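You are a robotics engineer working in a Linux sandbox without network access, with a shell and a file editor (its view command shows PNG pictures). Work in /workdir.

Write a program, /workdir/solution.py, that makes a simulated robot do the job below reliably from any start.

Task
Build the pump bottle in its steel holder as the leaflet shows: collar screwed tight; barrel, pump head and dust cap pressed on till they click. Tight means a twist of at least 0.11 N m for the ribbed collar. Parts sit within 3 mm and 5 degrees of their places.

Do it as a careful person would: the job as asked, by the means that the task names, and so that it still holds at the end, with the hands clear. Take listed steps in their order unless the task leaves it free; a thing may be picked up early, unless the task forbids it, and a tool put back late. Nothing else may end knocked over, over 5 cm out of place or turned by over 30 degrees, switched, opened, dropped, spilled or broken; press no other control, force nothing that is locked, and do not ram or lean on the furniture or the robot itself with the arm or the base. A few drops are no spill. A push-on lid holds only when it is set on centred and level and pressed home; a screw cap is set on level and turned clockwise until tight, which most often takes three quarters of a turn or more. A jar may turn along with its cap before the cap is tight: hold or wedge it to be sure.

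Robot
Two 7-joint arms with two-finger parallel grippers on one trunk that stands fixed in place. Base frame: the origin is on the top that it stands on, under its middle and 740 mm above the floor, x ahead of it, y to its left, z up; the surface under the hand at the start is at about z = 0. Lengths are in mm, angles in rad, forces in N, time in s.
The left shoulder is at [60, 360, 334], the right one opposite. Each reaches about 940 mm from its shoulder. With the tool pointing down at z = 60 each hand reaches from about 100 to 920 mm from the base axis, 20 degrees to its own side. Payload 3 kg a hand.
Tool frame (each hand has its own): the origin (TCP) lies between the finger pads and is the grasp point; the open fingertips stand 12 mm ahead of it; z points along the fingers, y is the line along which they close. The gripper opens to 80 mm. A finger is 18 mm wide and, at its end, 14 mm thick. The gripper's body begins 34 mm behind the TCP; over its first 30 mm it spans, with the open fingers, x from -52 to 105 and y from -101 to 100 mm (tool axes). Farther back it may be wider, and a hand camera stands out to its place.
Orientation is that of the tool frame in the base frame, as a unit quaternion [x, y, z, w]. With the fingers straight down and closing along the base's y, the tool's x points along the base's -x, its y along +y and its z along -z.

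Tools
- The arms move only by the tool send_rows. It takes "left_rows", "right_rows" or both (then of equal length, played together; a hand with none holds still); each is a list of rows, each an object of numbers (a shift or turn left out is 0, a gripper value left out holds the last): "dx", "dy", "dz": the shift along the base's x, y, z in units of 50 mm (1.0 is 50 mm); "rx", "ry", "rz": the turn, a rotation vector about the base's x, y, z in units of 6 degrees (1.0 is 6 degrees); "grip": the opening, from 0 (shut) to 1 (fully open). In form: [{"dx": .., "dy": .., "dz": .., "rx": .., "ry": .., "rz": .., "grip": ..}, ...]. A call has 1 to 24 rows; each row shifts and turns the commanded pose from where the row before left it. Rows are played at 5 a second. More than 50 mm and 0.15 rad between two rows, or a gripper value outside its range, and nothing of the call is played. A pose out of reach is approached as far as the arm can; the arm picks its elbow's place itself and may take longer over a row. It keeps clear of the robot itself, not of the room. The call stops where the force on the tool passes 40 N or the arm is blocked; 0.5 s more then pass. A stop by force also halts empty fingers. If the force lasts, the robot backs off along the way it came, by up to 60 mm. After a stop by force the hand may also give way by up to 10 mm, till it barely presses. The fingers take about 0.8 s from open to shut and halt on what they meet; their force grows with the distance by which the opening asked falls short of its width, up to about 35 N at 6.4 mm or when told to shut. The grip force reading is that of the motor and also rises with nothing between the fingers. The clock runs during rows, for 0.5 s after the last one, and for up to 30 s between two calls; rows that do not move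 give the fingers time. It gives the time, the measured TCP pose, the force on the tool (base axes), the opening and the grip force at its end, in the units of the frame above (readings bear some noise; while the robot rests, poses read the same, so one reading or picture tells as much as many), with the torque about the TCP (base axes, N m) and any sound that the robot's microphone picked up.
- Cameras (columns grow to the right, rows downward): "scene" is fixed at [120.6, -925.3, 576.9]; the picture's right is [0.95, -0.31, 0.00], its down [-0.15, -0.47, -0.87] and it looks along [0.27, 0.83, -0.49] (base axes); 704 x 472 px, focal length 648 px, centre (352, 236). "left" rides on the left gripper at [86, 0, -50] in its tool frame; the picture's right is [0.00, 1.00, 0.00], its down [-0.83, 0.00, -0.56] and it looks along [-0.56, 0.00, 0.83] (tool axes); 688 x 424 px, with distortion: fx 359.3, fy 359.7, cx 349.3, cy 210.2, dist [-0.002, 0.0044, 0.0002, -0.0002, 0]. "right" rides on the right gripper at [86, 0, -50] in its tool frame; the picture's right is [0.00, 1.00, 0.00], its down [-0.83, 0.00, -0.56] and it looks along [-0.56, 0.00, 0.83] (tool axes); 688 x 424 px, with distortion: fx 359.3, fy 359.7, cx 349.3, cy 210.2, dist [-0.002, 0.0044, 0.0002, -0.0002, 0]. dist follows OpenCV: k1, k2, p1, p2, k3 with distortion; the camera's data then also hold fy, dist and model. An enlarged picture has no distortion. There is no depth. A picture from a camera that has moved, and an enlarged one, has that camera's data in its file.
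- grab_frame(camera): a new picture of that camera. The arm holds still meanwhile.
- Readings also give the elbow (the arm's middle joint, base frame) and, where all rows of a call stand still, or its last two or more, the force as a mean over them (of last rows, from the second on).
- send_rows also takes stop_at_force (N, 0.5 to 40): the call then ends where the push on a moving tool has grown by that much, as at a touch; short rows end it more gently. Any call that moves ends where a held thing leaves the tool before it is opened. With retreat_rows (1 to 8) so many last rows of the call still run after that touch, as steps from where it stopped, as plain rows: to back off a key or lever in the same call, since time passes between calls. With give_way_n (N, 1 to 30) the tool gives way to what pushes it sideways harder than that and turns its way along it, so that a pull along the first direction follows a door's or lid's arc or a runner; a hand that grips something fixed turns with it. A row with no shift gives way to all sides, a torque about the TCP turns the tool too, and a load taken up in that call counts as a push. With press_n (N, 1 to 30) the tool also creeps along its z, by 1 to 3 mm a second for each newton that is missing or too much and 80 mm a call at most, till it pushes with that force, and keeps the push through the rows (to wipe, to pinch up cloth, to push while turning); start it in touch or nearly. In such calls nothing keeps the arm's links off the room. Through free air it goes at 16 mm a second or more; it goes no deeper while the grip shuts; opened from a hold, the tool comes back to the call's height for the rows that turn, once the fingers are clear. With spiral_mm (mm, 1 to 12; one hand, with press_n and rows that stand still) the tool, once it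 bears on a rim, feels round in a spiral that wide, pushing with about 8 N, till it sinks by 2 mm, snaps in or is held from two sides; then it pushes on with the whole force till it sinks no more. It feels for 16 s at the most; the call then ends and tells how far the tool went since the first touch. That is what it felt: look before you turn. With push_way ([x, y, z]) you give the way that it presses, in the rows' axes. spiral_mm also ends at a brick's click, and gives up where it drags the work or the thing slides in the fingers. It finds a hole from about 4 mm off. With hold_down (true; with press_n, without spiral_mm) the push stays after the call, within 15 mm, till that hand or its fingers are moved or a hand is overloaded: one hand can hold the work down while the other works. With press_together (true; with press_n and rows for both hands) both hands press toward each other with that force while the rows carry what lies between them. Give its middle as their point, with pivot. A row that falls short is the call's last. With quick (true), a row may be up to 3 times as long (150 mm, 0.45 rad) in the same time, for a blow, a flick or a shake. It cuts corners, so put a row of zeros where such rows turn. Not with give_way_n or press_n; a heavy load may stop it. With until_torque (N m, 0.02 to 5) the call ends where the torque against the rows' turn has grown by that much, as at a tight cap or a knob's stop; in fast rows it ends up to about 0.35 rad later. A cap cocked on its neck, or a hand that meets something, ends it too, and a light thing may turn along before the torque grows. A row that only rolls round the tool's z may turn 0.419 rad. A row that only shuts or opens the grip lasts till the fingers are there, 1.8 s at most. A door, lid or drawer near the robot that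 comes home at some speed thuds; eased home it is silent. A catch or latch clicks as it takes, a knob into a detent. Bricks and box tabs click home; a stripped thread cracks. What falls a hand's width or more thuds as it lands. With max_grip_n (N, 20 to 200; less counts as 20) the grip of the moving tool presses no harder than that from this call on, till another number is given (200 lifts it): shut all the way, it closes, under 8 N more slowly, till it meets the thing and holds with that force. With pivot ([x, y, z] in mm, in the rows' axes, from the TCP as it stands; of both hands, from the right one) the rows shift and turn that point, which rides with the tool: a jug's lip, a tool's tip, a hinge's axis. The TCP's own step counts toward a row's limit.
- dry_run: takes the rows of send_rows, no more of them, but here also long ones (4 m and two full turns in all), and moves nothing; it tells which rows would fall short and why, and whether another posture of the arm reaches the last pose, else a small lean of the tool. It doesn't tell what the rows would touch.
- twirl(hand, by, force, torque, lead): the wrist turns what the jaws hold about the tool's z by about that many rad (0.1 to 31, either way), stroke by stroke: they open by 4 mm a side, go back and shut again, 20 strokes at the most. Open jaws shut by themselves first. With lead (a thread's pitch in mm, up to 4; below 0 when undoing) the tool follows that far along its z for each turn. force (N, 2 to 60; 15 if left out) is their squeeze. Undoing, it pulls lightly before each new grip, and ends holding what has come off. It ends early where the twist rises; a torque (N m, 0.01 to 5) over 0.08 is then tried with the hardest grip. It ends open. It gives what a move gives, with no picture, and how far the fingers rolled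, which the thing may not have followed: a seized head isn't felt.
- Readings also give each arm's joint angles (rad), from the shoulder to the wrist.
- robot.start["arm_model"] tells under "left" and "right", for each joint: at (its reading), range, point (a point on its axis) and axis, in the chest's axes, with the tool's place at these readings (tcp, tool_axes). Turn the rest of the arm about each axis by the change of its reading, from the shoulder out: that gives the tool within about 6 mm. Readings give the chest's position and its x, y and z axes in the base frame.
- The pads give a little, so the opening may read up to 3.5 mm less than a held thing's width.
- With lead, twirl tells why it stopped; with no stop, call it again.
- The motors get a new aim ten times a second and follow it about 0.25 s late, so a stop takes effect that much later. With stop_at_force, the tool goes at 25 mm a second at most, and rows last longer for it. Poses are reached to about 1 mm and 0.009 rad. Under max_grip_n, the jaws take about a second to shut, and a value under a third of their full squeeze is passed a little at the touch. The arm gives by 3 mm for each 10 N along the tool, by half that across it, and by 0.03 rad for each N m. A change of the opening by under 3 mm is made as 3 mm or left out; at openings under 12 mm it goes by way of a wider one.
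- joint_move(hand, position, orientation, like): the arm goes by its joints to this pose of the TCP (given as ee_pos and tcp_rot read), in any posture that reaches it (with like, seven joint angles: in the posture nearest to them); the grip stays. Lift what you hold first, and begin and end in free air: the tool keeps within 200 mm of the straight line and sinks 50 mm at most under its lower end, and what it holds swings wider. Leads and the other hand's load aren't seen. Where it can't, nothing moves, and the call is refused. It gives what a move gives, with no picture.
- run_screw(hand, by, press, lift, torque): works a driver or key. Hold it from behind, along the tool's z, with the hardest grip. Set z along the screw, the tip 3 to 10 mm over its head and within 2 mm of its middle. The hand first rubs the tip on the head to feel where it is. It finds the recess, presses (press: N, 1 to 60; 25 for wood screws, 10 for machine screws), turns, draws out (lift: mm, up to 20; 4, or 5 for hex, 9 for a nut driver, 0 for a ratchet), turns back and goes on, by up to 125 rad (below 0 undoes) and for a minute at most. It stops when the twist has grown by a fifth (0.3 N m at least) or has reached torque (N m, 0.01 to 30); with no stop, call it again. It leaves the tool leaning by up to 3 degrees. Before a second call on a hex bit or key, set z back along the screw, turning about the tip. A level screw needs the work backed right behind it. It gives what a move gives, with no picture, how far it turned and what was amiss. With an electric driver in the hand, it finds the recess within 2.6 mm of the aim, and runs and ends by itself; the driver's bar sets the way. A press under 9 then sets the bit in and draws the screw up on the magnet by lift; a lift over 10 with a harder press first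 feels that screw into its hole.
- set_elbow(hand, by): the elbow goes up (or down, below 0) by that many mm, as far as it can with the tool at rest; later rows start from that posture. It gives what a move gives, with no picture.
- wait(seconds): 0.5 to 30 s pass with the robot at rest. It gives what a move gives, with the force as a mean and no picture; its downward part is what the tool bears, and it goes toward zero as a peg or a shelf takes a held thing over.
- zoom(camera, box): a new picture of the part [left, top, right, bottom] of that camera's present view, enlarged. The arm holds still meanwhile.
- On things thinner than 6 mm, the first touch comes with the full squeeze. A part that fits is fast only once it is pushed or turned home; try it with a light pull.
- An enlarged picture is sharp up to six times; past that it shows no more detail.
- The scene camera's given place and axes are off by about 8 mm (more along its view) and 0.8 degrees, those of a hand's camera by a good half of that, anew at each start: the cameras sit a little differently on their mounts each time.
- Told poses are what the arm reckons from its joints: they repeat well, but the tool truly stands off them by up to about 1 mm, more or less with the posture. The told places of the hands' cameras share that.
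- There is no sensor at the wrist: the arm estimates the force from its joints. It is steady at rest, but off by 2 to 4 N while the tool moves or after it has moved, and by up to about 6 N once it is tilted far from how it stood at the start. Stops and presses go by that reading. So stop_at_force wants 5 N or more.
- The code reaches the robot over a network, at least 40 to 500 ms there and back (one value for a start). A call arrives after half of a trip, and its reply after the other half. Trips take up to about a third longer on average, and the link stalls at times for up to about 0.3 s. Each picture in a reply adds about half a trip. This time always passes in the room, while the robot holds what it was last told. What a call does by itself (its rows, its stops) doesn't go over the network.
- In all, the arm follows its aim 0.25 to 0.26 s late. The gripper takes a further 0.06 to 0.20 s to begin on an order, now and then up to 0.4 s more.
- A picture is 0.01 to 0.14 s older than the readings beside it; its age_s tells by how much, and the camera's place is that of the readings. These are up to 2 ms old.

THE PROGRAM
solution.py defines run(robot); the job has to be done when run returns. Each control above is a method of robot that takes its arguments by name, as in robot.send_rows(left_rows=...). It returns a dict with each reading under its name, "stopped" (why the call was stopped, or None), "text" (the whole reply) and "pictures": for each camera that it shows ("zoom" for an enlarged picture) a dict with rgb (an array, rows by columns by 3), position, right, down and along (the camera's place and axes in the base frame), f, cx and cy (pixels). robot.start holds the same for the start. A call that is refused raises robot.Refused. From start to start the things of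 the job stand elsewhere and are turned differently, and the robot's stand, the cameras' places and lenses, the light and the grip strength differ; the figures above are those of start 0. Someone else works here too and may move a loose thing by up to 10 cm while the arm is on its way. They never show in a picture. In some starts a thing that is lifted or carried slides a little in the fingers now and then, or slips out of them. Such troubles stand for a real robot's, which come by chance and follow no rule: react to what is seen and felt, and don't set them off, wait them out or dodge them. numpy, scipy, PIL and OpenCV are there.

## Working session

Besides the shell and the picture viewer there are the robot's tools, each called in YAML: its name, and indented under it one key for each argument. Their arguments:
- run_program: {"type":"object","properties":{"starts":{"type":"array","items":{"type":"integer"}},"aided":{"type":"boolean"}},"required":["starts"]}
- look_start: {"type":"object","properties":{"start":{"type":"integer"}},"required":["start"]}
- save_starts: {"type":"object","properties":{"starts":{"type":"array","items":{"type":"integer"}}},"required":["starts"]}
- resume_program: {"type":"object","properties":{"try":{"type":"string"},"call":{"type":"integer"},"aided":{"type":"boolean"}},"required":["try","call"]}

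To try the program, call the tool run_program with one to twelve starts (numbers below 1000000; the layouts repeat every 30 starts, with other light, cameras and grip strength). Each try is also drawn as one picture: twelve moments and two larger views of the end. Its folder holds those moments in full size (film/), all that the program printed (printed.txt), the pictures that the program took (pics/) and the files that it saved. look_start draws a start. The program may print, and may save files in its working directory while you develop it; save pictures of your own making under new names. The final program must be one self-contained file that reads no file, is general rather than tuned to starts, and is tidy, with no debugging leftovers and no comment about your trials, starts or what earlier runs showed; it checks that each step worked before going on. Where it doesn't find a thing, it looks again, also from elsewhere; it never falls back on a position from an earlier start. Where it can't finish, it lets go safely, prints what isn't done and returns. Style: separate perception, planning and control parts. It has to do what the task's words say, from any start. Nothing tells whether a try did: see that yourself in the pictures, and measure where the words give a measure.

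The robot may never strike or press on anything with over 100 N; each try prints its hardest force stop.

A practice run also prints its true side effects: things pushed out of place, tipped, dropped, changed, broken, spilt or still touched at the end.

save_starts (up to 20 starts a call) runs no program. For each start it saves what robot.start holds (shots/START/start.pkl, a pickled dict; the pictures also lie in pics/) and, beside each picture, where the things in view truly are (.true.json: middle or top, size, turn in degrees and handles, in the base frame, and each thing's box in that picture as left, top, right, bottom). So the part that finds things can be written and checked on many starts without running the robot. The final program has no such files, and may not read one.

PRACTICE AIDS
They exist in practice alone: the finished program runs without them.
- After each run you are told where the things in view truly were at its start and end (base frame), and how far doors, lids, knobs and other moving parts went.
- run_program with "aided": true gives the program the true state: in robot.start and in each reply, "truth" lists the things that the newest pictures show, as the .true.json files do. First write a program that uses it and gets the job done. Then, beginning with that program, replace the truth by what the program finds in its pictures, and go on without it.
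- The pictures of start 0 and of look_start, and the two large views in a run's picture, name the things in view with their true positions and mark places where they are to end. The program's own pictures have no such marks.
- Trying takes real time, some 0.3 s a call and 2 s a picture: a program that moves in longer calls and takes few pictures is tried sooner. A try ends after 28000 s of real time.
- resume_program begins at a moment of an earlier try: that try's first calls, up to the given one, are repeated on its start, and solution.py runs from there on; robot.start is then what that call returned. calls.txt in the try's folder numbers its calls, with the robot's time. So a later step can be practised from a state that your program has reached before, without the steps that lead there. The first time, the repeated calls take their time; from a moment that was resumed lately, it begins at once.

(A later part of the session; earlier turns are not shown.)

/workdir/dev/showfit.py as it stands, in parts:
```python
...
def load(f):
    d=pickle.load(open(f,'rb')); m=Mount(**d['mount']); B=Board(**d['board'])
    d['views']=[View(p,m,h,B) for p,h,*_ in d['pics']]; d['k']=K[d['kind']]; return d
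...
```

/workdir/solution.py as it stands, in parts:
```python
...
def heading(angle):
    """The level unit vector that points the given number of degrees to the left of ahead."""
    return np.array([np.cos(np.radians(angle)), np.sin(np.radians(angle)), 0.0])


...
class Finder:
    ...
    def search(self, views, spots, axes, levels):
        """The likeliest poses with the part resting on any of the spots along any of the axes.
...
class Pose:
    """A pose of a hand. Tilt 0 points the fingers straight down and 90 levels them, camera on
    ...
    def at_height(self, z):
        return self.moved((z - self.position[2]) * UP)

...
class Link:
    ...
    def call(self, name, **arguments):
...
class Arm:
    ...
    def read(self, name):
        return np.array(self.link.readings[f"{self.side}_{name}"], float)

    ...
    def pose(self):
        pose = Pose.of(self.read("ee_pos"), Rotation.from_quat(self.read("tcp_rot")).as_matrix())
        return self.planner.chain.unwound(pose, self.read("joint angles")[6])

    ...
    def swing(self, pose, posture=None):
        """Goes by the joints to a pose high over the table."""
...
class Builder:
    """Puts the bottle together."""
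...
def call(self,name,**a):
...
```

```bash
cd /workdir && cat dev/t_plan.py | head -30; python - <<'EOF'
import json,glob,numpy as np
out=[]
for s in range(30):
    f=glob.glob(f'/workdir/shots/{s}/pics/*scene.true.json')
    if not f: continue
    d=json.load(open(f[0])); d=d if isinstance(d,list) else d.get('things',d)
    for t in d:
        if 'holder' in t['name']: c=t.get('centre') or t.get('middle'); out.append('%d:(%d,%d) R%d L%d O%d'%(s,c[0],c[1],np.hypot(c[0]-60,c[1]+360),np.hypot(c[0]-60,c[1]-360),np.hypot(c[0],c[1])))
print(' | '.join(out))
EOF
cat > dev/exp1.py <<'EOF'
def run(robot):
    b=Builder(robot); L=b.left; R=b.arms['right']
    for bear,rad,z in ((-49,517,400),(-90,520,420),(-125,520,420),(-90,720,300)):
        p=np.r_[(R.planner.chain.shoulder+rad*heading(bear))[:2],z]
        R.swing(Pose(p,bear)); print('right',bear,rad,R.read('elbow'))
        if bear==-49: L.swing(Pose(np.array([300.,-100,340]),-40))
        for pt in ((180,-223),(210,-190)):
          s=''
          for yaw in range(-180,120,30):
            a=Pose(np.r_[300,-100,230.],yaw); h=Pose(np.r_[pt,230.],yaw)
            rows=L.rows([L.pose.at_height(230),a,h,h.at_height(140),h.at_height(45)],300,90)
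            t=b.link.call('dry_run',left_rows=rows)['text']
            import re
            m=re.search(r'row (\d+): (.*?);',t)
            s+=' %d:%s'%(yaw,'ok' if not m else '%d%s'%(int(m.group(1))-len(rows),m.group(2).replace('the arm would meet the ','')[:5]))
          print('  ',pt,s)
EOF
cat src/*.py dev/exp1.py > solution.py
```

```text
from P import *
import json
def truth(s):
    T={}
    for c in ['scene','left','right']:
        for t in json.load(open(f'/workdir/shots/{s}/pics/000_{c}.true.json'))['things']: T[t['name']]=t
    return T
def world(s):
    S=pickle.load(open(f'/workdir/shots/{s}/start.pkl','rb')); T=truth(s)
    ch={h:Chain(S['arm_model'][h],np.array(S['chest position']),np.array(S['chest axes'])) for h in('left','right')}
    W=World([(ch['left'].shoulder,75),(ch['right'].shoulder,75),(np.array([0,0,334.]),25)])
    L=T['pump bottle leaflet']['centre']; B=T['pump kit board']['centre'] if 'pump kit board' in T else [L[0]-242,L[1],0]
    W.board=Board(np.array([B[0],B[1],9.]),Y,np.array([280,135.])); W.leaflet=Leaflet(np.array([L[0]-98,L[1],0.]),unit([-.87,0,.5]),215)
    for n,k in NAMES.items():
        if n not in T: print('missing',n); continue
        t=T[n]; c=np.array(t['centre'],float)
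        ax=heading(t['yaw']) if k is BARREL and c[2]<40 else UP
        W.things[k]=Thing(k,c-ax*k.height/2,ax)
        if ax is UP: W.things[k].base[2]=9
    return W,ch
if __name__=='__main__':
  for s in map(int,sys.argv[1:] or range(30)):
    W,ch=world(s); pl=Planner(W,ch['left']); pr=Planner(W,ch['right']); o='%2d'%s; t0=time.time()
    for k in STEPS:
        for rep in range(3):
            if k not in W.things: break
            th=W.things[k]; st=Pose(th.base+120*UP,-60)
            g=pl.top_grasps(th,st) if th.lean<8 else []
            if g: o+=' %s%d/%.0f'%(k.name[:2],len(g),g[0].merit); break
            sp=pl.free_spots(k,th.middle); opts=[]
0:(380,-191) R361 L637 O425 | 1:(281,-227) R257 L627 O361 | 2:(323,-107) R364 L535 O340 | 3:(363,-269) R316 L698 O451 | 4:(316,-143) R335 L564 O346 | 5:(278,-15) R408 L433 O278 | 6:(216,-156) R256 L539 O266 | 7:(289,-202) R278 L606 O352 | 8:(316,-58) R395 L490 O321 | 9:(326,-225) R298 L642 O396 | 10:(267,-81) R347 L487 O279 | 11:(283,-242) R252 L641 O372 | 12:(272,-275) R228 L669 O386 | 13:(282,-297) R230 L693 O409 | 14:(187,-78) R309 L456 O202 | 15:(316,-230) R287 L643 O390 | 16:(180,-223) R182 L595 O286 | 17:(230,-189) R241 L574 O297 | 18:(377,-140) R385 L592 O402 | 19:(288,-188) R285 L593 O343 | 20:(233,-206) R231 L591 O311 | 21:(234,-117) R298 L507 O261 | 22:(247,-120) R304 L515 O274 | 23:(230,-200) R233 L585 O304 | 24:(283,-122) R326 L531 O308 | 25:(310,-282) R261 L688 O419 | 26:(267,-105) R328 L508 O286 | 27:(347,-278) R298 L699 O444 | 28:(327,-135) R349 L562 O353 | 29:(291,-207) R277 L612 O357
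```

run_program:
  starts: [16]
  aided: true

```text
start 16: the program ran to its end; ended at 19 s after 89 calls; force stops 0; side effects: none; picture: runs/030_start16/film.png
truly, at the start (base frame, mm): steel bottle holder middle [180.0, -223.0, 18.0], turned 170.0 degrees; bottle foot middle [275.0, -169.0, 24.0], turned -65.0 degrees; piston middle [157.0, -60.0, 16.0], turned -42.0 degrees; pump middle [222.0, -144.0, 32.0], turned -74.0 degrees; frosted barrel middle [341.0, -132.0, 29.0], turned 176.0 degrees; ribbed collar middle [264.0, -241.0, 21.0], turned -104.0 degrees; pump head middle [402.0, -15.0, 22.0], turned -55.0 degrees; dust cap middle [356.0, -269.0, 27.0], turned -52.0 degrees; pump bottle leaflet middle [534.0, -53.0, 133.0], turned -89.0 degrees; pump kit board middle [287.0, -70.0, 12.0], turned -90.0 degrees
truly, at the end (base frame, mm): steel bottle holder middle [180.0, -223.0, 18.0], turned 170.0 degrees; bottle foot middle [275.0, -169.0, 24.0], turned -65.0 degrees; piston middle [157.0, -60.0, 16.0], turned -42.0 degrees; pump middle [222.0, -144.0, 32.0], turned -74.0 degrees; frosted barrel middle [341.0, -132.0, 29.0], turned 176.0 degrees; ribbed collar middle [264.0, -241.0, 21.0], turned -104.0 degrees; pump head middle [402.0, -15.0, 22.0], turned -55.0 degrees; dust cap middle [356.0, -269.0, 27.0], turned -52.0 degrees; pump kit board middle [287.0, -70.0, 12.0], turned -90.0 degrees; pump bottle leaflet middle [534.0, -53.0, 133.0], turned -89.0 degrees
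right -49 517 [  85.  -390.1  657.8]
   (180, -223)  -180:-2other -150:-2other -120:-2other -90:-2other -60:-2other -30:-2other 0:-2other 30:-2other 60:-2other 90:-2robot
   (210, -190)  -180:-2other -150:ok -120:ok -90:ok -60:-2other -30:-2other 0:ok 30:ok 60:-2other 90:-2robot
right -90 520 [  57.  -400.7  658. ]
   (180, -223)  -180:-2other -150:-2other -120:ok -90:ok -60:0robot -30:-2other 0:-2other 30:0robot 60:-2other 90:-2robot
   (210, -190)  -180:ok -150:ok -120:ok -90:ok -60:ok -30:ok 0:ok 30:ok 60:ok 90:-2robot
right -125 520 [  34.9 -390.   658. ]
   (180, -223)  -180:ok -150:ok -120:ok -90:ok -60:0robot -30:0robot 0:ok 30:0robot 60:0robot 90:-2robot
   (210, -190)  -180:ok -150:ok -120:ok -90:ok -60:ok -30:ok 0:ok 30:ok 60:ok 90:-2robot
right -90 720 [  61.9 -602.1  553. ]
   (180, -223)  -180:-2other -150:ok -120:ok -90:ok -60:0robot -30:-2other 0:-2other 30:0robot 60:-2other 90:-2robot
   (210, -190)  -180:ok -150:ok -120:ok -90:ok -60:ok -30:ok 0:ok 30:ok 60:ok 90:-2robot
```

```bash
cd /workdir; wc -l src/*.py dev/*.py; cat build.sh; cat src/00_parts.py; cat src/10_perception.py
```

```text
   177 src/00_parts.py
   515 src/10_perception.py
   549 src/20_planning.py
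   678 src/30_control.py
    32 dev/P.py
    52 dev/ba.py
    16 dev/exp1.py
    40 dev/kin.py
    62 dev/lib0.py
    11 dev/mont.py
    12 dev/refit.py
    28 dev/rims.py
    13 dev/showfit.py
     6 dev/sub.py
    43 dev/t_plan.py
    21 dev/t_survey.py
    67 dev/tail.py
  2322 total
#!/bin/bash
# build.sh [dev [resume-state]]
cd /workdir; cat src/*.py > solution.py
if [ "$1" = dev ]; then cat dev/tail.py >> solution.py; echo "RESUME='$2'" >> solution.py; fi
python -m py_compile solution.py && python -m pyflakes solution.py 2>/dev/null; wc -l solution.py
"""Builds the pump bottle in its steel holder.

The file has four parts: the kit (what the parts look like and how they go together),
perception, planning and control. Lengths are in mm and forces in N. Every part is a solid
of revolution, so its pose is the middle of its base and the direction of its axis.
"""
from contextlib import suppress
from dataclasses import dataclass, field, replace
from functools import cached_property, partial
from itertools import combinations, islice, product

import cv2
import numpy as np
from scipy.optimize import least_squares
from scipy.spatial import cKDTree
from scipy.spatial.transform import Rotation

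X, Y, UP = np.eye(3)
BOARD_TOP = 9.0


def unit(v):
    v = np.asarray(v, float)
    return v / np.maximum(np.linalg.norm(v, axis=-1, keepdims=True), 1e-9)


def square_to(axis):
    return unit(np.cross(axis, X if abs(axis[0]) < 0.7 else Y))


def angle_between(a, b):
    return np.degrees(np.arccos(np.clip(unit(a) @ unit(b), -1, 1)))


def heading(angle):
    """The level unit vector that points the given number of degrees to the left of ahead."""
    return np.array([np.cos(np.radians(angle)), np.sin(np.radians(angle)), 0.0])


def bearing(v):
    return float(np.degrees(np.arctan2(v[1], v[0])))


def wrap(angle):
    return (angle + 180.0) % 360.0 - 180.0


def level_distance(a, b):
    return float(np.hypot(a[0] - b[0], a[1] - b[1]))


# ======================================================================================
# The kit
# ======================================================================================

@dataclass(frozen=True)
class Kind:
    name: str
    profile: tuple          # half section as (radius, height) corners
    tint: tuple             # (log red/green, log blue/green) against a neutral grey
    clear: bool = False     # whether one can see through it
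    seat: float = 0.0       # height of its base over the holder's base once it is in place
    hold: float = 0.0       # height of the grasp point over its base, from straight above
    waist: float = 0.0      # the same for a slanted grasp
    width: float = 0.0      # its width between the pads
    rest: float = 0.0       # how far over its seat it stands before it is pressed or screwed
    least_score: float = 0.15   # the share of its outline that close views show at least

    @cached_property
    def height(self):
        return max(h for _, h in self.profile)

    @cached_property
    def radius(self):
        return max(r for r, _ in self.profile)

    @property
    def girth(self):
        return 2 * self.radius

    @cached_property
    def least_width(self):
        """The narrowest place that the pads may close on."""
        return 2 * min(r for r, _, _ in self.drums if r > 5)

    @cached_property
    def footing(self):
        """The radius of the rim that it stands on."""
        return max(r for r, h in self.profile if h == 0)

    def depth(self, axes):
        """How far its lowest point lies under its base when it points along each of the axes."""
        r, h = np.array(self.profile).T
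        return (r * np.hypot(axes[..., :1], axes[..., 1:2]) - h * axes[..., 2:]).max(-1)

    @cached_property
    def drums(self):
        """Cylinders (radius, bottom, top) that enclose it together."""
        levels, drums = sorted({h for _, h in self.profile}), []
        sides = list(zip(self.profile, self.profile[1:] + self.profile[:1]))
        for low, high in zip(levels, levels[1:]):
            r = max(max(a[0], b[0]) for a, b in sides if min(a[1], b[1]) <= low < max(a[1], b[1]))
            if drums and abs(drums[-1][0] - r) < 1.5:
                r, low = max(r, drums[-1][0]), drums.pop()[1]
            drums.append((r, low, high))
        return drums


GREY, WOOD, BROWN = (0.02, -0.03), (0.12, -0.19), (0.2, -0.36)
SALMON, TEAL, GOLD = (0.5, -0.14), (-0.6, 0.03), (0.27, -0.62)

HOLDER = Kind("holder", ((0, 0), (40, 0), (40, 17), (39, 18), (22, 18), (20.7, 16.7), (20.7, 10),
                         (0, 10)), GREY)
RING = Kind("ring", ((8, 0), (14, 0), (14, 14), (8, 14)), BROWN, least_score=0.12)
FOOT = Kind("foot", ((0, 0), (20, 0), (20, 18.2), (16.4, 18.2), (16.4, 23.2), (15.2, 24.4),
                     (2.4, 24.4), (2.4, 28.2), (1.5, 29.3), (0, 29.3)), SALMON,
            seat=10, hold=23, waist=13, width=40, least_score=0.2)
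PISTON = Kind("piston", ((0, 6), (3, 6), (3, 1.2), (4.2, 0), (16, 0), (16, 13.4), (14.6, 15),
                         (0, 15)), TEAL,
              seat=34, hold=15, waist=8, width=32, least_score=0.2)
BARREL = Kind("barrel", ((16.7, 0), (20, 0), (20, 77.2), (19.2, 78), (12.5, 78), (12.5, 90),
                         (9.4, 90), (8.5, 89), (8.5, 74), (16.7, 74)), GREY, clear=True,
              seat=28, hold=78, waist=60, width=40, rest=4.5, least_score=0.13)
PUMP = Kind("pump", ((0, 0), (7, 0), (7.8, 2.5), (7.8, 20), (12.1, 20), (12.1, 22.7), (7, 22.7),
                     (7, 33.3), (6.2, 34.3), (2.5, 34.3), (2.5, 45.3), (1.7, 46.2), (0, 46.2)), GREY,
            seat=98, hold=37, waist=31, width=14, least_score=0.19)
COLLAR = Kind("collar", ((13, 0), (20, 0), (20, 17.3), (16.6, 17.3), (16.6, 23), (15.8, 23.9),
                         (12.8, 23.9), (12.8, 17.3), (7.6, 17.3), (7.6, 15.3), (13, 15.3)), GOLD,
              seat=106, hold=17, waist=11, width=40, rest=4.5, least_score=0.17)
HEAD = Kind("head", ((0, 16), (2.7, 16), (2.7, 0), (12, 0), (12, 24.4), (10.6, 26), (0, 26)), SALMON,
            seat=127.5, hold=22, waist=14, width=24, rest=5.5, least_score=0.2)
CAP = Kind("cap", ((17, 0), (20, 0), (20, 34.5), (18.6, 36), (0, 36), (0, 33), (17, 33)), GREY, clear=True,
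           seat=124, hold=33, waist=21, width=40, rest=1.0, least_score=0.15)

STEPS = (FOOT, PISTON, BARREL, PUMP, COLLAR, HEAD, CAP)
THREAD_PITCH = 3.0
TIGHT = 0.11                # N m


@dataclass
class Thing:
    """A part at a pose, with the score (0 to 1) by which the pictures support it."""
    kind: Kind
    base: np.ndarray
    axis: np.ndarray = field(default_factory=UP.copy)
    score: float = 0.0

    def at(self, height):
        return self.base + height * self.axis

    @property
    def middle(self):
        return self.at(self.kind.height / 2)

    @property
    def lean(self):
        return float(angle_between(self.axis, UP))



    def distance(self, points):
        """From the part's outside to the points; below 0 within it."""
        offset = points - self.base
        along = offset @ self.axis
        aside = np.sqrt(np.maximum((offset ** 2).sum(-1) - along ** 2, 0))
        gaps = [(aside - max(r, 5.0), np.maximum(low - along, along - high))
                for r, low, high in self.kind.drums]
        return np.min([np.hypot(np.maximum(a, 0), np.maximum(b, 0)) + np.minimum(np.maximum(a, b), 0)
                       for a, b in gaps], 0)

    def skin(self):
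        """Points on the part's outside."""
        first = square_to(self.axis)
        angles = np.radians(np.arange(0, 360, 22.5))[:, None]
        ring = np.cos(angles) * first + np.sin(angles) * np.cross(self.axis, first)
        return np.vstack([self.at(h) + r * ring for r, low, high in self.kind.drums
                          for h in np.linspace(low, high, int((high - low) / 10) + 2)])
# ======================================================================================
# Perception
# ======================================================================================

EDGE_BINS = 8


@dataclass
class Mount:
    """What is learnt about a hand camera: its error on the mount and its colour cast."""
    shift: np.ndarray = field(default_factory=lambda: np.zeros(3))
    turn: np.ndarray = field(default_factory=lambda: np.zeros(3))
    grey: np.ndarray = field(default_factory=lambda: np.zeros(2))

    def correct(self, centre, axes):
        """The true centre and axes (rows: right, down, along) for the told ones."""
        return centre + self.shift @ axes, Rotation.from_rotvec(self.turn).as_matrix() @ axes


class View:
    """One picture with its camera. `hidden` lists convex bodies that stand in the way."""

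    def __init__(self, picture, mount, hidden=(), board=None):
        self.rgb, self.mount, self.hidden = np.asarray(picture["rgb"]), mount, hidden
        self.f, self.middle = picture["f"], np.array([picture["cx"], picture["cy"]])
        if picture.get("dist") is not None:
            cx, cy = self.middle
            lens = np.array([[self.f, 0, cx], [0, picture.get("fy", self.f), cy], [0, 0, 1]])
            plain = np.array([[self.f, 0, cx], [0, self.f, cy], [0, 0, 1]])
            maps = cv2.initUndistortRectifyMap(lens, np.asarray(picture["dist"], float), None,
                                               plain, self.rgb.shape[1::-1], cv2.CV_32FC1)
            self.rgb = cv2.remap(self.rgb, *maps, cv2.INTER_CUBIC, borderMode=cv2.BORDER_REPLICATE)
        u, _, v = np.linalg.svd([picture["right"], picture["down"], picture["along"]])
        self.told = np.asarray(picture["position"], float), u @ v
        self.board, self._edge_maps = board, {}

    @property
    def camera(self):
        return self.mount.correct(*self.told)

    def project(self, points):
        centre, axes = self.camera
        local = (points - centre) @ axes.T
        return self.f * local[..., :2] / np.maximum(local[..., 2:], 1.0) + self.middle

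    def index(self, u, v):
        """Flat pixel numbers; what lies outside falls on the rim, which is never usable."""
        rows, columns = self.rgb.shape[:2]
        return (np.clip(v + 0.5, 0, rows - 1).astype(np.int32) * columns
                + np.clip(u + 0.5, 0, columns - 1).astype(np.int32))

    def sample(self, image, points):
        """The image's values where the points show, and whether they can be seen at all."""
        pixels = self.project(points)
        at = self.index(pixels[..., 0], pixels[..., 1])
        return image.reshape((-1,) + image.shape[2:])[at], self.usable.ravel()[at]

    def behind(self, points):
        """Where the lines of sight through the points meet the level of the board."""
        centre = self.camera[0]
        return centre + (points - centre) * (centre[2] - BOARD_TOP) / np.maximum(centre[2] - points[..., 2:], 1)

    def scale(self, point):
        """Pixels per mm at a point."""
        centre, axes = self.camera
        return self.f / max((point - centre) @ axes[2], 1.0)

    @cached_property
    def usable(self):
        mask = np.zeros(self.rgb.shape[:2], np.uint8)
        mask[3:-3, 3:-3] = 1
        for corners in self.hidden:
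            pixels = np.clip(self.project(corners), -2e4, 2e4).astype(np.int32)
            cv2.fillConvexPoly(mask, cv2.convexHull(pixels), 0)
        return mask.astype(bool)

    @cached_property
    def log(self):
        return cv2.GaussianBlur(np.log(self.rgb.astype(np.float32) + 8), (0, 0), 1.0)

    @cached_property
    def raw_tint(self):
        log = np.log(cv2.GaussianBlur(self.rgb.astype(np.float32), (0, 0), 1.2) + 2)
        return log[..., ::2] - log[..., 1:2]

    @property
    def tint(self):
        return self.raw_tint - self.mount.grey.astype(np.float32)

    @cached_property
    def edges(self):
        """Thin edges: strength (0 to 1) and direction. Colours are weighed so that what is
        common in the picture, grain and noise, counts least."""
        gx, gy = (cv2.Sobel(self.log, cv2.CV_32F, *d).reshape(-1, 3) for d in ((1, 0), (0, 1)))
        common = np.vstack([gx[::7], gy[::7]])
        common = common[np.abs(common).sum(1) > 1e-5]
        kept = common
        for _ in range(4):
            values, vectors = np.linalg.eigh(kept.T @ kept / len(kept) + 1e-6 * np.eye(3))
            whiten = (vectors / np.sqrt(values)).astype(np.float32)
            kept = common[((common @ whiten) ** 2).sum(1) < 9]
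        gx, gy = gx @ whiten, gy @ whiten
        xx, yy, xy = ((a * b).sum(1).reshape(self.rgb.shape[:2])
                      for a, b in ((gx, gx), (gy, gy), (gx, gy)))
        across = 0.5 * np.arctan2(2 * xy, xx - yy)
        size = np.sqrt((xx + yy + np.hypot(xx - yy, 2 * xy)) / 2)
        dx, dy = (np.clip(40 * size * f(across), -3e4, 3e4).astype(np.int16)
                  for f in (np.cos, np.sin))
        thin = cv2.Canny(dx, dy, 100, 140, L2gradient=True) > 0
        return thin * self.usable * size ** 2 / (size ** 2 + 20), across + np.pi / 2

    def edge_map(self, blur):
        """For each direction, how near each pixel is to an edge, less the clutter around."""
        blur = 2 ** (max(round(2 * np.log2(blur)), 0) / 2)
        if blur not in self._edge_maps:
            strength, direction = self.edges
            maps = []
            for k in range(EDGE_BINS):
                agree = np.cos(direction - k * np.pi / EDGE_BINS) ** 16
                near = cv2.GaussianBlur((strength * agree).astype(np.float32), (0, 0), blur)
                near = np.tanh(near * blur * 3.0)
                maps.append(near - 0.6 * cv2.blur(near, (int(10 * blur) | 1,) * 2))
            self._edge_maps[blur] = np.stack(maps, -1).ravel()
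        return self._edge_maps[blur]


class Outline:
    """Points on the rims and flanks of a part, and from which elevations each one shows."""
    ELEVATIONS = np.radians(np.arange(-90, 91, 5))

    def __init__(self, kind, per_rim, step):
        corners = np.array(kind.profile, float)
        rims, rows = [], []
        for r, h in sorted(kind.profile, reverse=True):
            if r > 1.5 * step and all(np.hypot(r - a, h - b) > 0.4 * step for a, b in rims):
                rims.append((r, h))
                n = max(8, int(per_rim * r / kind.radius))
                rows += [(r, h, a, 2 * np.pi * r / n, 0) for a in np.arange(n) * 2 * np.pi / n]
        for (r, low), (r2, high) in zip(corners, np.roll(corners, -1, 0)):
            if r > 0 and abs(r2 - r) < 0.1 and high - low > 2:
                n = int(np.ceil((high - low) / step / 2))
                rows += [(r, low + (k + 0.5) / n * (high - low), side * np.pi / 2,
                          (high - low) / n, 1) for k in range(n) for side in (-1, 1)]
        r, h, angle, length, flank = np.array(rows).T
        cos, sin, rim = np.cos(angle), np.sin(angle), 1 - flank
        # Weights of: base, axis, toward the camera, sideways and two terms for its nearness.
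        self.points = np.array([r ** 0, h, r * cos, r * sin, flank * r ** 2,
< truncated lines 349-410 >
...t * view.usable.ravel()[at]
            hit += (near * weight).sum(1)
            length += weight.sum(1)
        return hit / np.maximum(length, whole * min(1.5, 0.4 * len(views)))

    def colour_score(self, views, bases, axes):
        heights = np.linspace(0.12, 0.8, 6)[:, None] * self.kind.height
        points = bases[:, None] + heights * axes[:, None]
        match, count = np.zeros((2, len(bases)))
        for view in views:
            tint, seen = view.sample(view.raw_tint, points)
            worth = seen
            if self.kind.tint == GREY and view.board is not None:
                worth = seen * np.where(view.board.outside(view.behind(points)) < -3, 1.0, 0.2)
            match += (self.colour_match(tint - view.mount.grey) * worth).sum(1)
            count += seen.sum(1)
        return match / np.maximum(count, 3)

    def score(self, views, bases, axes, blur):
        return (self.edge_score(views, bases, axes, blur)
                * (0.3 + 0.7 * self.colour_score(views, bases, axes)))

    def refine(self, views, start, shifts, turns=(), finest=0.25, score=None):
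        """Climbs from `start`. `shifts` (mm) and `turns` (changes of the axis) are the
        freedoms, each as long as its expected error."""
        score = score or self.edge_score
        half = self.kind.height / 2
        moves = np.array([np.r_[s, 0, 0, 0] for s in shifts] + [np.r_[0, 0, 0, t] for t in turns])
        sizes = np.linalg.norm(moves * np.repeat([1, max(half, self.kind.radius)], 3), axis=1)
        moves, spread = moves / sizes[:, None], sizes
        pose, random = np.r_[start.middle, start.axis], np.random.default_rng(0)
        count = 60 * len(moves)
        while True:
            blur = max(0.45 * spread.max(), finest)
            trial = pose + (random.normal(size=(count, len(moves))) * spread) @ moves
            trial[0] = pose
            trial[:, 3:] = unit(trial[:, 3:])
            values = score(views, trial[:, :3] - half * trial[:, 3:], trial[:, 3:], blur)
            best = np.argsort(-values)[:len(moves) + 1]
            close = best[np.abs(trial[best, :3] - trial[best[0], :3]).max(1) < 1.5 * blur]
            pose = trial[close].mean(0)
            pose[3:] = unit(pose[3:])
            if spread.max() < 0.6 * finest:
                return Thing(self.kind, pose[:3] - half * pose[3:], pose[3:], float(values[best[0]]))
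            spread = np.minimum(spread, 0.72 * spread.max())

    def slide(self, views, start, error):
        """Refines the place of a part whose height and axis are known."""
        return self.refine(views, start, (error * X, error * Y))

    def tumble(self, views, start, error, lean, **options):
        """Refines all of the pose."""
        first = square_to(start.axis)
        return self.refine(views, start, error * np.eye(3),
                           (lean * first, lean * np.cross(start.axis, first)), **options)

    def search(self, views, spots, axes, levels):
        """The likeliest poses with the part resting on any of the spots along any of the axes.
        `levels` gives the lowest and the highest ground under a part at each place."""
        kind, found = self.kind, []

        def resting(views, bases, axes, blur):
            low, high = levels(bases + kind.height / 2 * axes, kind.radius)
            lowest = bases[:, 2] - kind.depth(axes)
            astray = np.maximum(np.maximum(low - lowest, lowest - high) - 1.5, 0)
            return self.score(views, bases, axes, blur) * np.exp(-(astray / 4) ** 2)

        for axis in axes:
            bases = spots + kind.depth(axis) * UP - kind.height / 2 * axis * (1, 1, 0)
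            values = self.score(views, bases, np.tile(axis, (len(bases), 1)), 2.2)
            for _ in range(3):
                k = values.argmax()
                found.append(Thing(kind, bases[k], axis, values[k]))
                values[np.linalg.norm(bases - bases[k], axis=1) < 25] = -1
        distinct = []
        for thing in sorted(found, key=lambda thing: -thing.score):
            if thing.score > 0 and all(np.linalg.norm(thing.middle - other.middle) > 15
                                       or thing.axis @ other.axis < 0.7 for other in distinct):
                distinct.append(thing)
        return [self.tumble(views, thing, 3.0, 0.2, finest=0.9, score=resting)
                for thing in distinct[:3 if len(axes) == 1 else 6]]


def match_features(views):
    """Pairs of views, with the rays (in camera axes) of the features that both show."""
    sift, features = cv2.SIFT_create(contrastThreshold=0.02, enable_precise_upscale=True), []
    for view in views:
        points, codes = sift.detectAndCompute(cv2.cvtColor(view.rgb, cv2.COLOR_RGB2GRAY),
                                              view.usable.astype(np.uint8))
        pixels = np.array([p.pt for p in points]).reshape(-1, 2)
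        features.append((np.c_[(pixels - view.middle) / view.f, np.ones(len(pixels))], codes))
    pairs = []
    for i, j in combinations(range(len(views)), 2):
        if min(len(features[i][0]), len(features[j][0])) < 2:
            continue
        good = [(a.queryIdx, a.trainIdx)
                for a, b in cv2.BFMatcher().knnMatch(features[i][1], features[j][1], k=2)
                if a.distance < 0.75 * b.distance]
        if len(good) > 4:
            first, second = np.array(good).T
            pairs.append((views[i], views[j], features[i][0][first], features[j][0][second]))
    return pairs


def triangulate(view_a, view_b, rays_a, rays_b):
    """Where matched rays come nearest to each other, and by how much they miss (mm)."""
    (centre_a, axes_a), (centre_b, axes_b) = view_a.camera, view_b.camera
    a, b, between = unit(rays_a @ axes_a), unit(rays_b @ axes_b), centre_b - centre_a
    normal = np.cross(a, b)
    area = np.maximum(np.linalg.norm(normal, axis=1), 1e-6)
    depth = (np.cross(between, b) * normal).sum(1) / area ** 2
    return centre_a + a * depth[:, None], normal @ between / area


def calibrate(mount, views):
    """Learns the camera's error on its mount by making matched rays meet, and returns the
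    points where they do."""
    def sound(pairs, limit):
        kept = []
        for a, b, rays_a, rays_b in pairs:
            points, miss = triangulate(a, b, rays_a, rays_b)
            good = ((np.abs(miss) < limit) & (points[:, 2] > -30) & (points[:, 2] < 290)
                    & (np.abs(points[:, :2] - (450, -150)) < (400, 600)).all(1))
            if good.sum() > 4:
                kept.append((a, b, rays_a[good], rays_b[good]))
        return kept

    def misses(x):
        mount.shift, mount.turn = x[:3], x[3:] / 400
        return np.concatenate([triangulate(*pair)[1] for pair in pairs] + [x / 10])

    pairs, x = match_features(views), np.r_[mount.shift, 400 * mount.turn]
    for limit in (18.0, 2.5):
        pairs = sound(pairs, limit)
        x = least_squares(misses, x, loss="cauchy", f_scale=limit / 6).x
        misses(x)
    return np.vstack([np.zeros((0, 3))] + [triangulate(*pair)[0] for pair in sound(pairs, 1.5)])


def calibrate_on(mount, views, finder, thing):
    """Learns the camera's error on its mount from an upright part on the board, which all the
    views must show at one place. Returns that part."""
    def misses(x):
        mount.shift, mount.turn = x[:3], x[3:6] / 400
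        result = [(x[:6] - first) / 3]
        for view, sighting, weights in sightings:
            centre, axes = view.camera
            result.append(weights @ (axes @ (np.r_[x[6:], BOARD_TOP] - centre) - sighting))
        return np.concatenate(result)

    first = np.r_[mount.shift, 400 * mount.turn]
    for error in (5.0, 1.5):
        sightings = []
        for view in views:
            centre, axes = view.camera
            ray, scale = unit(thing.base - centre), view.scale(thing.base)
            frame = np.array([square_to(ray), np.cross(ray, square_to(ray)), ray])
            seen = finder.refine([view], thing, error * frame * [[1], [1], [1.5]], finest=0.2)
            distance = np.linalg.norm(seen.base - centre)
            noise = 0.1 + distance / 1000 + np.array([0.15, 0.15, distance / 120]) / scale
            if seen.score > 0.15 and view.sample(view.rgb, thing.skin())[1].mean() > 0.8:
                sightings.append((view, axes @ (seen.base - centre), frame @ axes.T / noise[:, None]))
        x = least_squares(misses, np.r_[mount.shift, 400 * mount.turn, thing.base[:2]], loss="soft_l1").x
        misses(x)
        thing = Thing(thing.kind, np.r_[x[6:], BOARD_TOP])
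    return finder.slide(views[-3:], thing, 0.5)


@dataclass
class Board:
    """The wooden board; `length` is the direction of its long side."""
    middle: np.ndarray
    length: np.ndarray
    half: np.ndarray

    def outside(self, points):
        """Level distance beyond the board's edge (below 0 on the board)."""
        offset = (points - self.middle)[..., :2]
        local = np.abs(np.stack([offset @ self.length[:2], offset @ np.cross(UP, self.length)[:2]], -1))
        return (local - self.half).max(-1)

    def levels(self, points, reach, holder=None):
        """The lowest and the highest ground within `reach` of each point."""
        beyond = self.outside(points)
        low, high = (np.where(beyond < limit, BOARD_TOP, 0.0) for limit in (-reach, reach))
        if holder is not None:
            near = np.linalg.norm((points - holder.base)[..., :2], axis=-1) < HOLDER.radius + reach
            high = np.where(near, holder.base[2] + HOLDER.height, high)
        return low, high


@dataclass
class Leaflet:
    """The leaning leaflet: the middle of its lower edge, the normal of its face, its size."""
    foot: np.ndarray
    normal: np.ndarray
    half_width: float
    height: float = 270.0

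    def distance(self, points):
        offset = points - self.foot
        aside = np.abs(offset @ unit(np.cross(UP, self.normal))) - self.half_width
        return np.maximum(np.maximum(offset @ self.normal, aside), points[..., 2] - self.height)


def table_grid(step):
    """Points that cover the part of the table within the arms' reach, at the board's height."""
    x, y = np.meshgrid(np.arange(70, 760, step), np.arange(-760, 440, step), indexing="ij")
    return np.stack([x, y, np.full(x.shape, BOARD_TOP)], -1)


def learn_grey(view):
    """The colour cast of a camera, from a view that mostly shows the grey table."""
    tint, seen = view.sample(view.raw_tint, table_grid(6.0))
    tint = tint[seen]
    grey = np.median(tint, 0)
    for reach in (0.15, 0.08, 0.05, 0.03):
        cool = tint[np.linalg.norm(tint - grey, axis=1) < reach]
        grey = np.median(cool, 0) if len(cool) else grey
    return grey


def learn_grey_from_wood(views):
    """The colour cast of a camera, from views that mostly show the board."""
    grid = table_grid(4.0)
    grid = grid[views[0].board.outside(grid) < -5]
    samples = [view.sample(view.raw_tint, grid) for view in views]
    return np.median(np.vstack([tint[seen] for tint, seen in samples]), 0) - WOOD


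def find_board(views, step=2.0):
    grid = table_grid(step)
    votes, count = np.zeros((2,) + grid.shape[:2])
    for view in views:
        tint, seen = view.sample(view.tint, grid)
        votes += seen & (np.linalg.norm(tint - WOOD, axis=-1) < 0.09)
        count += seen
    wood = cv2.morphologyEx((votes > 0.6 * count).astype(np.uint8), cv2.MORPH_OPEN, np.ones((7, 7)))
    found, labels, stats, _ = cv2.connectedComponentsWithStats(wood)
    if found < 2 or stats[1:, cv2.CC_STAT_AREA].max() * step ** 2 < 200 ** 2:
        return None
    points = grid[labels == 1 + stats[1:, cv2.CC_STAT_AREA].argmax()][:, :2]
    middle, size, angle = cv2.minAreaRect(points.astype(np.float32))
    length = heading(angle if size[0] > size[1] else angle + 90)
    return Board(np.r_[middle, BOARD_TOP], length * np.sign(length[1] + 1e-9),
                 np.array([max(size), min(size)]) / 2 + step / 2)


def find_leaflet(points, board):
    """Fits a leaning plane to the raised feature points beside the board."""
    points = points[(points[:, 2] > 15) & (board.outside(points) > 0)]
    if len(points) < 30:
        return None
    a, b, c = points[np.random.default_rng(0).integers(len(points), size=(3, 300))]
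    normals = unit(np.cross(b - a, c - a))
    on = np.abs(points @ normals.T - (a * normals).sum(1)) < 3
    leaning = (np.abs(normals[:, 2]) > 0.2) & (np.abs(normals[:, 2]) < 0.85)
    face = points[on[:, (on.sum(0) * leaning).argmax()]]
    if len(face) < 25 or not leaning.any():
        return None
    middle = face.mean(0)
    normal = np.linalg.svd(face - middle, full_matrices=False)[2][2]
    normal = normal * np.sign(normal[2])
    across = unit(np.cross(UP, normal))
    slope = np.cross(normal, across)
    low, high = np.percentile((face - middle) @ across, (0.3, 99.7))
    foot = middle + across * (low + high) / 2 - slope * middle[2] / slope[2]
    return Leaflet(foot, normal, (high - low) / 2 + 55)


def possible_spots(views, board, leaflet, holder=None):
    """Spots where a part may be: all of the board, and the table where it does not look bare."""
    grid = table_grid(4.0).reshape(-1, 3)
    grid[:, 2] = board.levels(grid, 0.0, holder)[1]
    if leaflet is not None:
        grid = grid[leaflet.distance(grid + 12 * UP) > 0]
    probes = grid + 8 * UP
    odd, count = np.zeros((2, len(grid)))
    for view in views:
        tint, seen = view.sample(view.tint, probes)
        busy, _ = view.sample(cv2.blur(view.edges[0].astype(np.float32), (25, 25)), probes)
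        odd += seen & ((np.linalg.norm(tint, axis=1) > 0.045) | (busy > 0.02))
        count += seen
    return grid[((odd > 0.6 * count) | (board.outside(grid) < 0)) & (count >= min(2, len(views)))]


def overlap(a, b):
    """Whether two poses claim the same room."""
    return any(one.distance(other.at(np.linspace(0.15, 0.85, 8)[:, None] * other.kind.height)).min()
               < 0.3 * other.kind.footing for one, other in ((a, b), (b, a)))


def find_candidates(finder, views, spots, levels, known, least_colour):
    """The poses that a part may have on the spots, clear of the known parts, the likeliest first."""
    kind, found = finder.kind, []
    for thing in known:
        spots = spots[thing.distance(spots + 8 * UP) > 0]
    postures = [([UP], kind.height), ([-UP], kind.height),
                ([heading(angle) for angle in range(0, 360, 20)], kind.girth)]
    for axes, height in postures if kind in STEPS else postures[:1]:
        colour = finder.colour_score(views, spots, np.tile(height / kind.height * UP, (len(spots), 1)))
        likely = np.argsort(-colour)[:min((colour > least_colour).sum(), 1500)]
        if len(likely):
            found += finder.search(views, spots[likely], axes, levels)
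    found = [thing for thing in found
             if thing.score > 0.06 and not any(overlap(thing, other) for other in known)]
    return sorted(found, key=lambda thing: -thing.score * (1.25 if thing.lean < 10 else 1.0))
```

```bash
cd /workdir; sed -n 165,240p src/10_perception.py
```

```text
        base, axis = (bases - centre) @ turn.T, axes @ turn.T
        sight = -(base + self.centre_height * axis)
        along = (sight * axis).sum(1, keepdims=True)
        off = np.linalg.norm(sight - along * axis, axis=1, keepdims=True)
        toward = (sight - along * axis) / np.maximum(off, 1e-6)
        side, reach = np.cross(axis, toward), np.maximum(off, 45.0)
        frame = np.stack([base, axis, toward, side, toward / reach, side / reach ** 2], -1)
        frame = frame.astype(np.float32).transpose(1, 0, 2)
        (x, y, z), (tx, ty, tz) = frame @ self.points, frame[..., 1:4] @ self.tangents
        z = np.maximum(z, 1)
        x, y = x / z, y / z
        du, dv = tx - x * tz, ty - y * tz
        shows = self.shows[np.round((np.degrees(np.arctan2(along, off)) + 90) / 5).astype(int)[:, 0]]
        return (view.f * x + view.middle[0], view.f * y + view.middle[1], np.arctan2(dv, du),
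                shows * np.hypot(du, dv))


class Finder:
    """Finds the pose at which one kind of part agrees best with a set of views."""

    def __init__(self, kind):
        self.kind = kind
        self.rough, self.fine = Outline(kind, 16, 4.0), Outline(kind, 56, 1.2)

    def colour_match(self, tint):
        """1 where a tint may be this part's, 0 where it is the wood's or another part's."""
        own, wood = np.array(self.kind.tint), np.array(WOOD)
        way = own - wood
        share = (tint - wood) @ way / (way @ way)
        astray = np.abs((tint - wood) @ np.array([way[1], -way[0]])) / np.linalg.norm(way)
        full = 0.4 if self.kind.clear else 0.6
        return (np.clip(2 * share / full - 1, 0, 1)
                * np.clip(2 - astray / (0.04 + 0.15 * np.linalg.norm(way) * np.abs(share)), 0, 1))

    def edge_score(self, views, bases, axes, blur):
        """The share of the visible outline that lies within about `blur` mm of an edge."""
        outline = self.rough if blur > 1.4 else self.fine
        hit, length, whole = np.zeros((3, len(bases)))
        for view in views:
            u, v, direction, weight = outline.trace(view, bases, axes)
            at = view.index(u, v)
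            bins = np.round(direction * (EDGE_BINS / np.pi)).astype(np.int32) % EDGE_BINS
            near = view.edge_map(blur * view.scale(bases.mean(0)))[at * EDGE_BINS + bins]
            whole += weight.sum(1) / len(views)
            weight = weight * view.usable.ravel()[at]
            hit += (near * weight).sum(1)
            length += weight.sum(1)
        return hit / np.maximum(length, whole * min(1.5, 0.4 * len(views)))

    def colour_score(self, views, bases, axes):
        heights = np.linspace(0.12, 0.8, 6)[:, None] * self.kind.height
        points = bases[:, None] + heights * axes[:, None]
        match, count = np.zeros((2, len(bases)))
        for view in views:
            tint, seen = view.sample(view.raw_tint, points)
            worth = seen
            if self.kind.tint == GREY and view.board is not None:
                worth = seen * np.where(view.board.outside(view.behind(points)) < -3, 1.0, 0.2)
            match += (self.colour_match(tint - view.mount.grey) * worth).sum(1)
            count += seen.sum(1)
        return match / np.maximum(count, 3)

    def score(self, views, bases, axes, blur):
        return (self.edge_score(views, bases, axes, blur)
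                * (0.3 + 0.7 * self.colour_score(views, bases, axes)))

    def refine(self, views, start, shifts, turns=(), finest=0.25, score=None):
        """Climbs from `start`. `shifts` (mm) and `turns` (changes of the axis) are the
        freedoms, each as long as its expected error."""
        score = score or self.edge_score
        half = self.kind.height / 2
        moves = np.array([np.r_[s, 0, 0, 0] for s in shifts] + [np.r_[0, 0, 0, t] for t in turns])
        sizes = np.linalg.norm(moves * np.repeat([1, max(half, self.kind.radius)], 3), axis=1)
        moves, spread = moves / sizes[:, None], sizes
        pose, random = np.r_[start.middle, start.axis], np.random.default_rng(0)
        count = 60 * len(moves)
```

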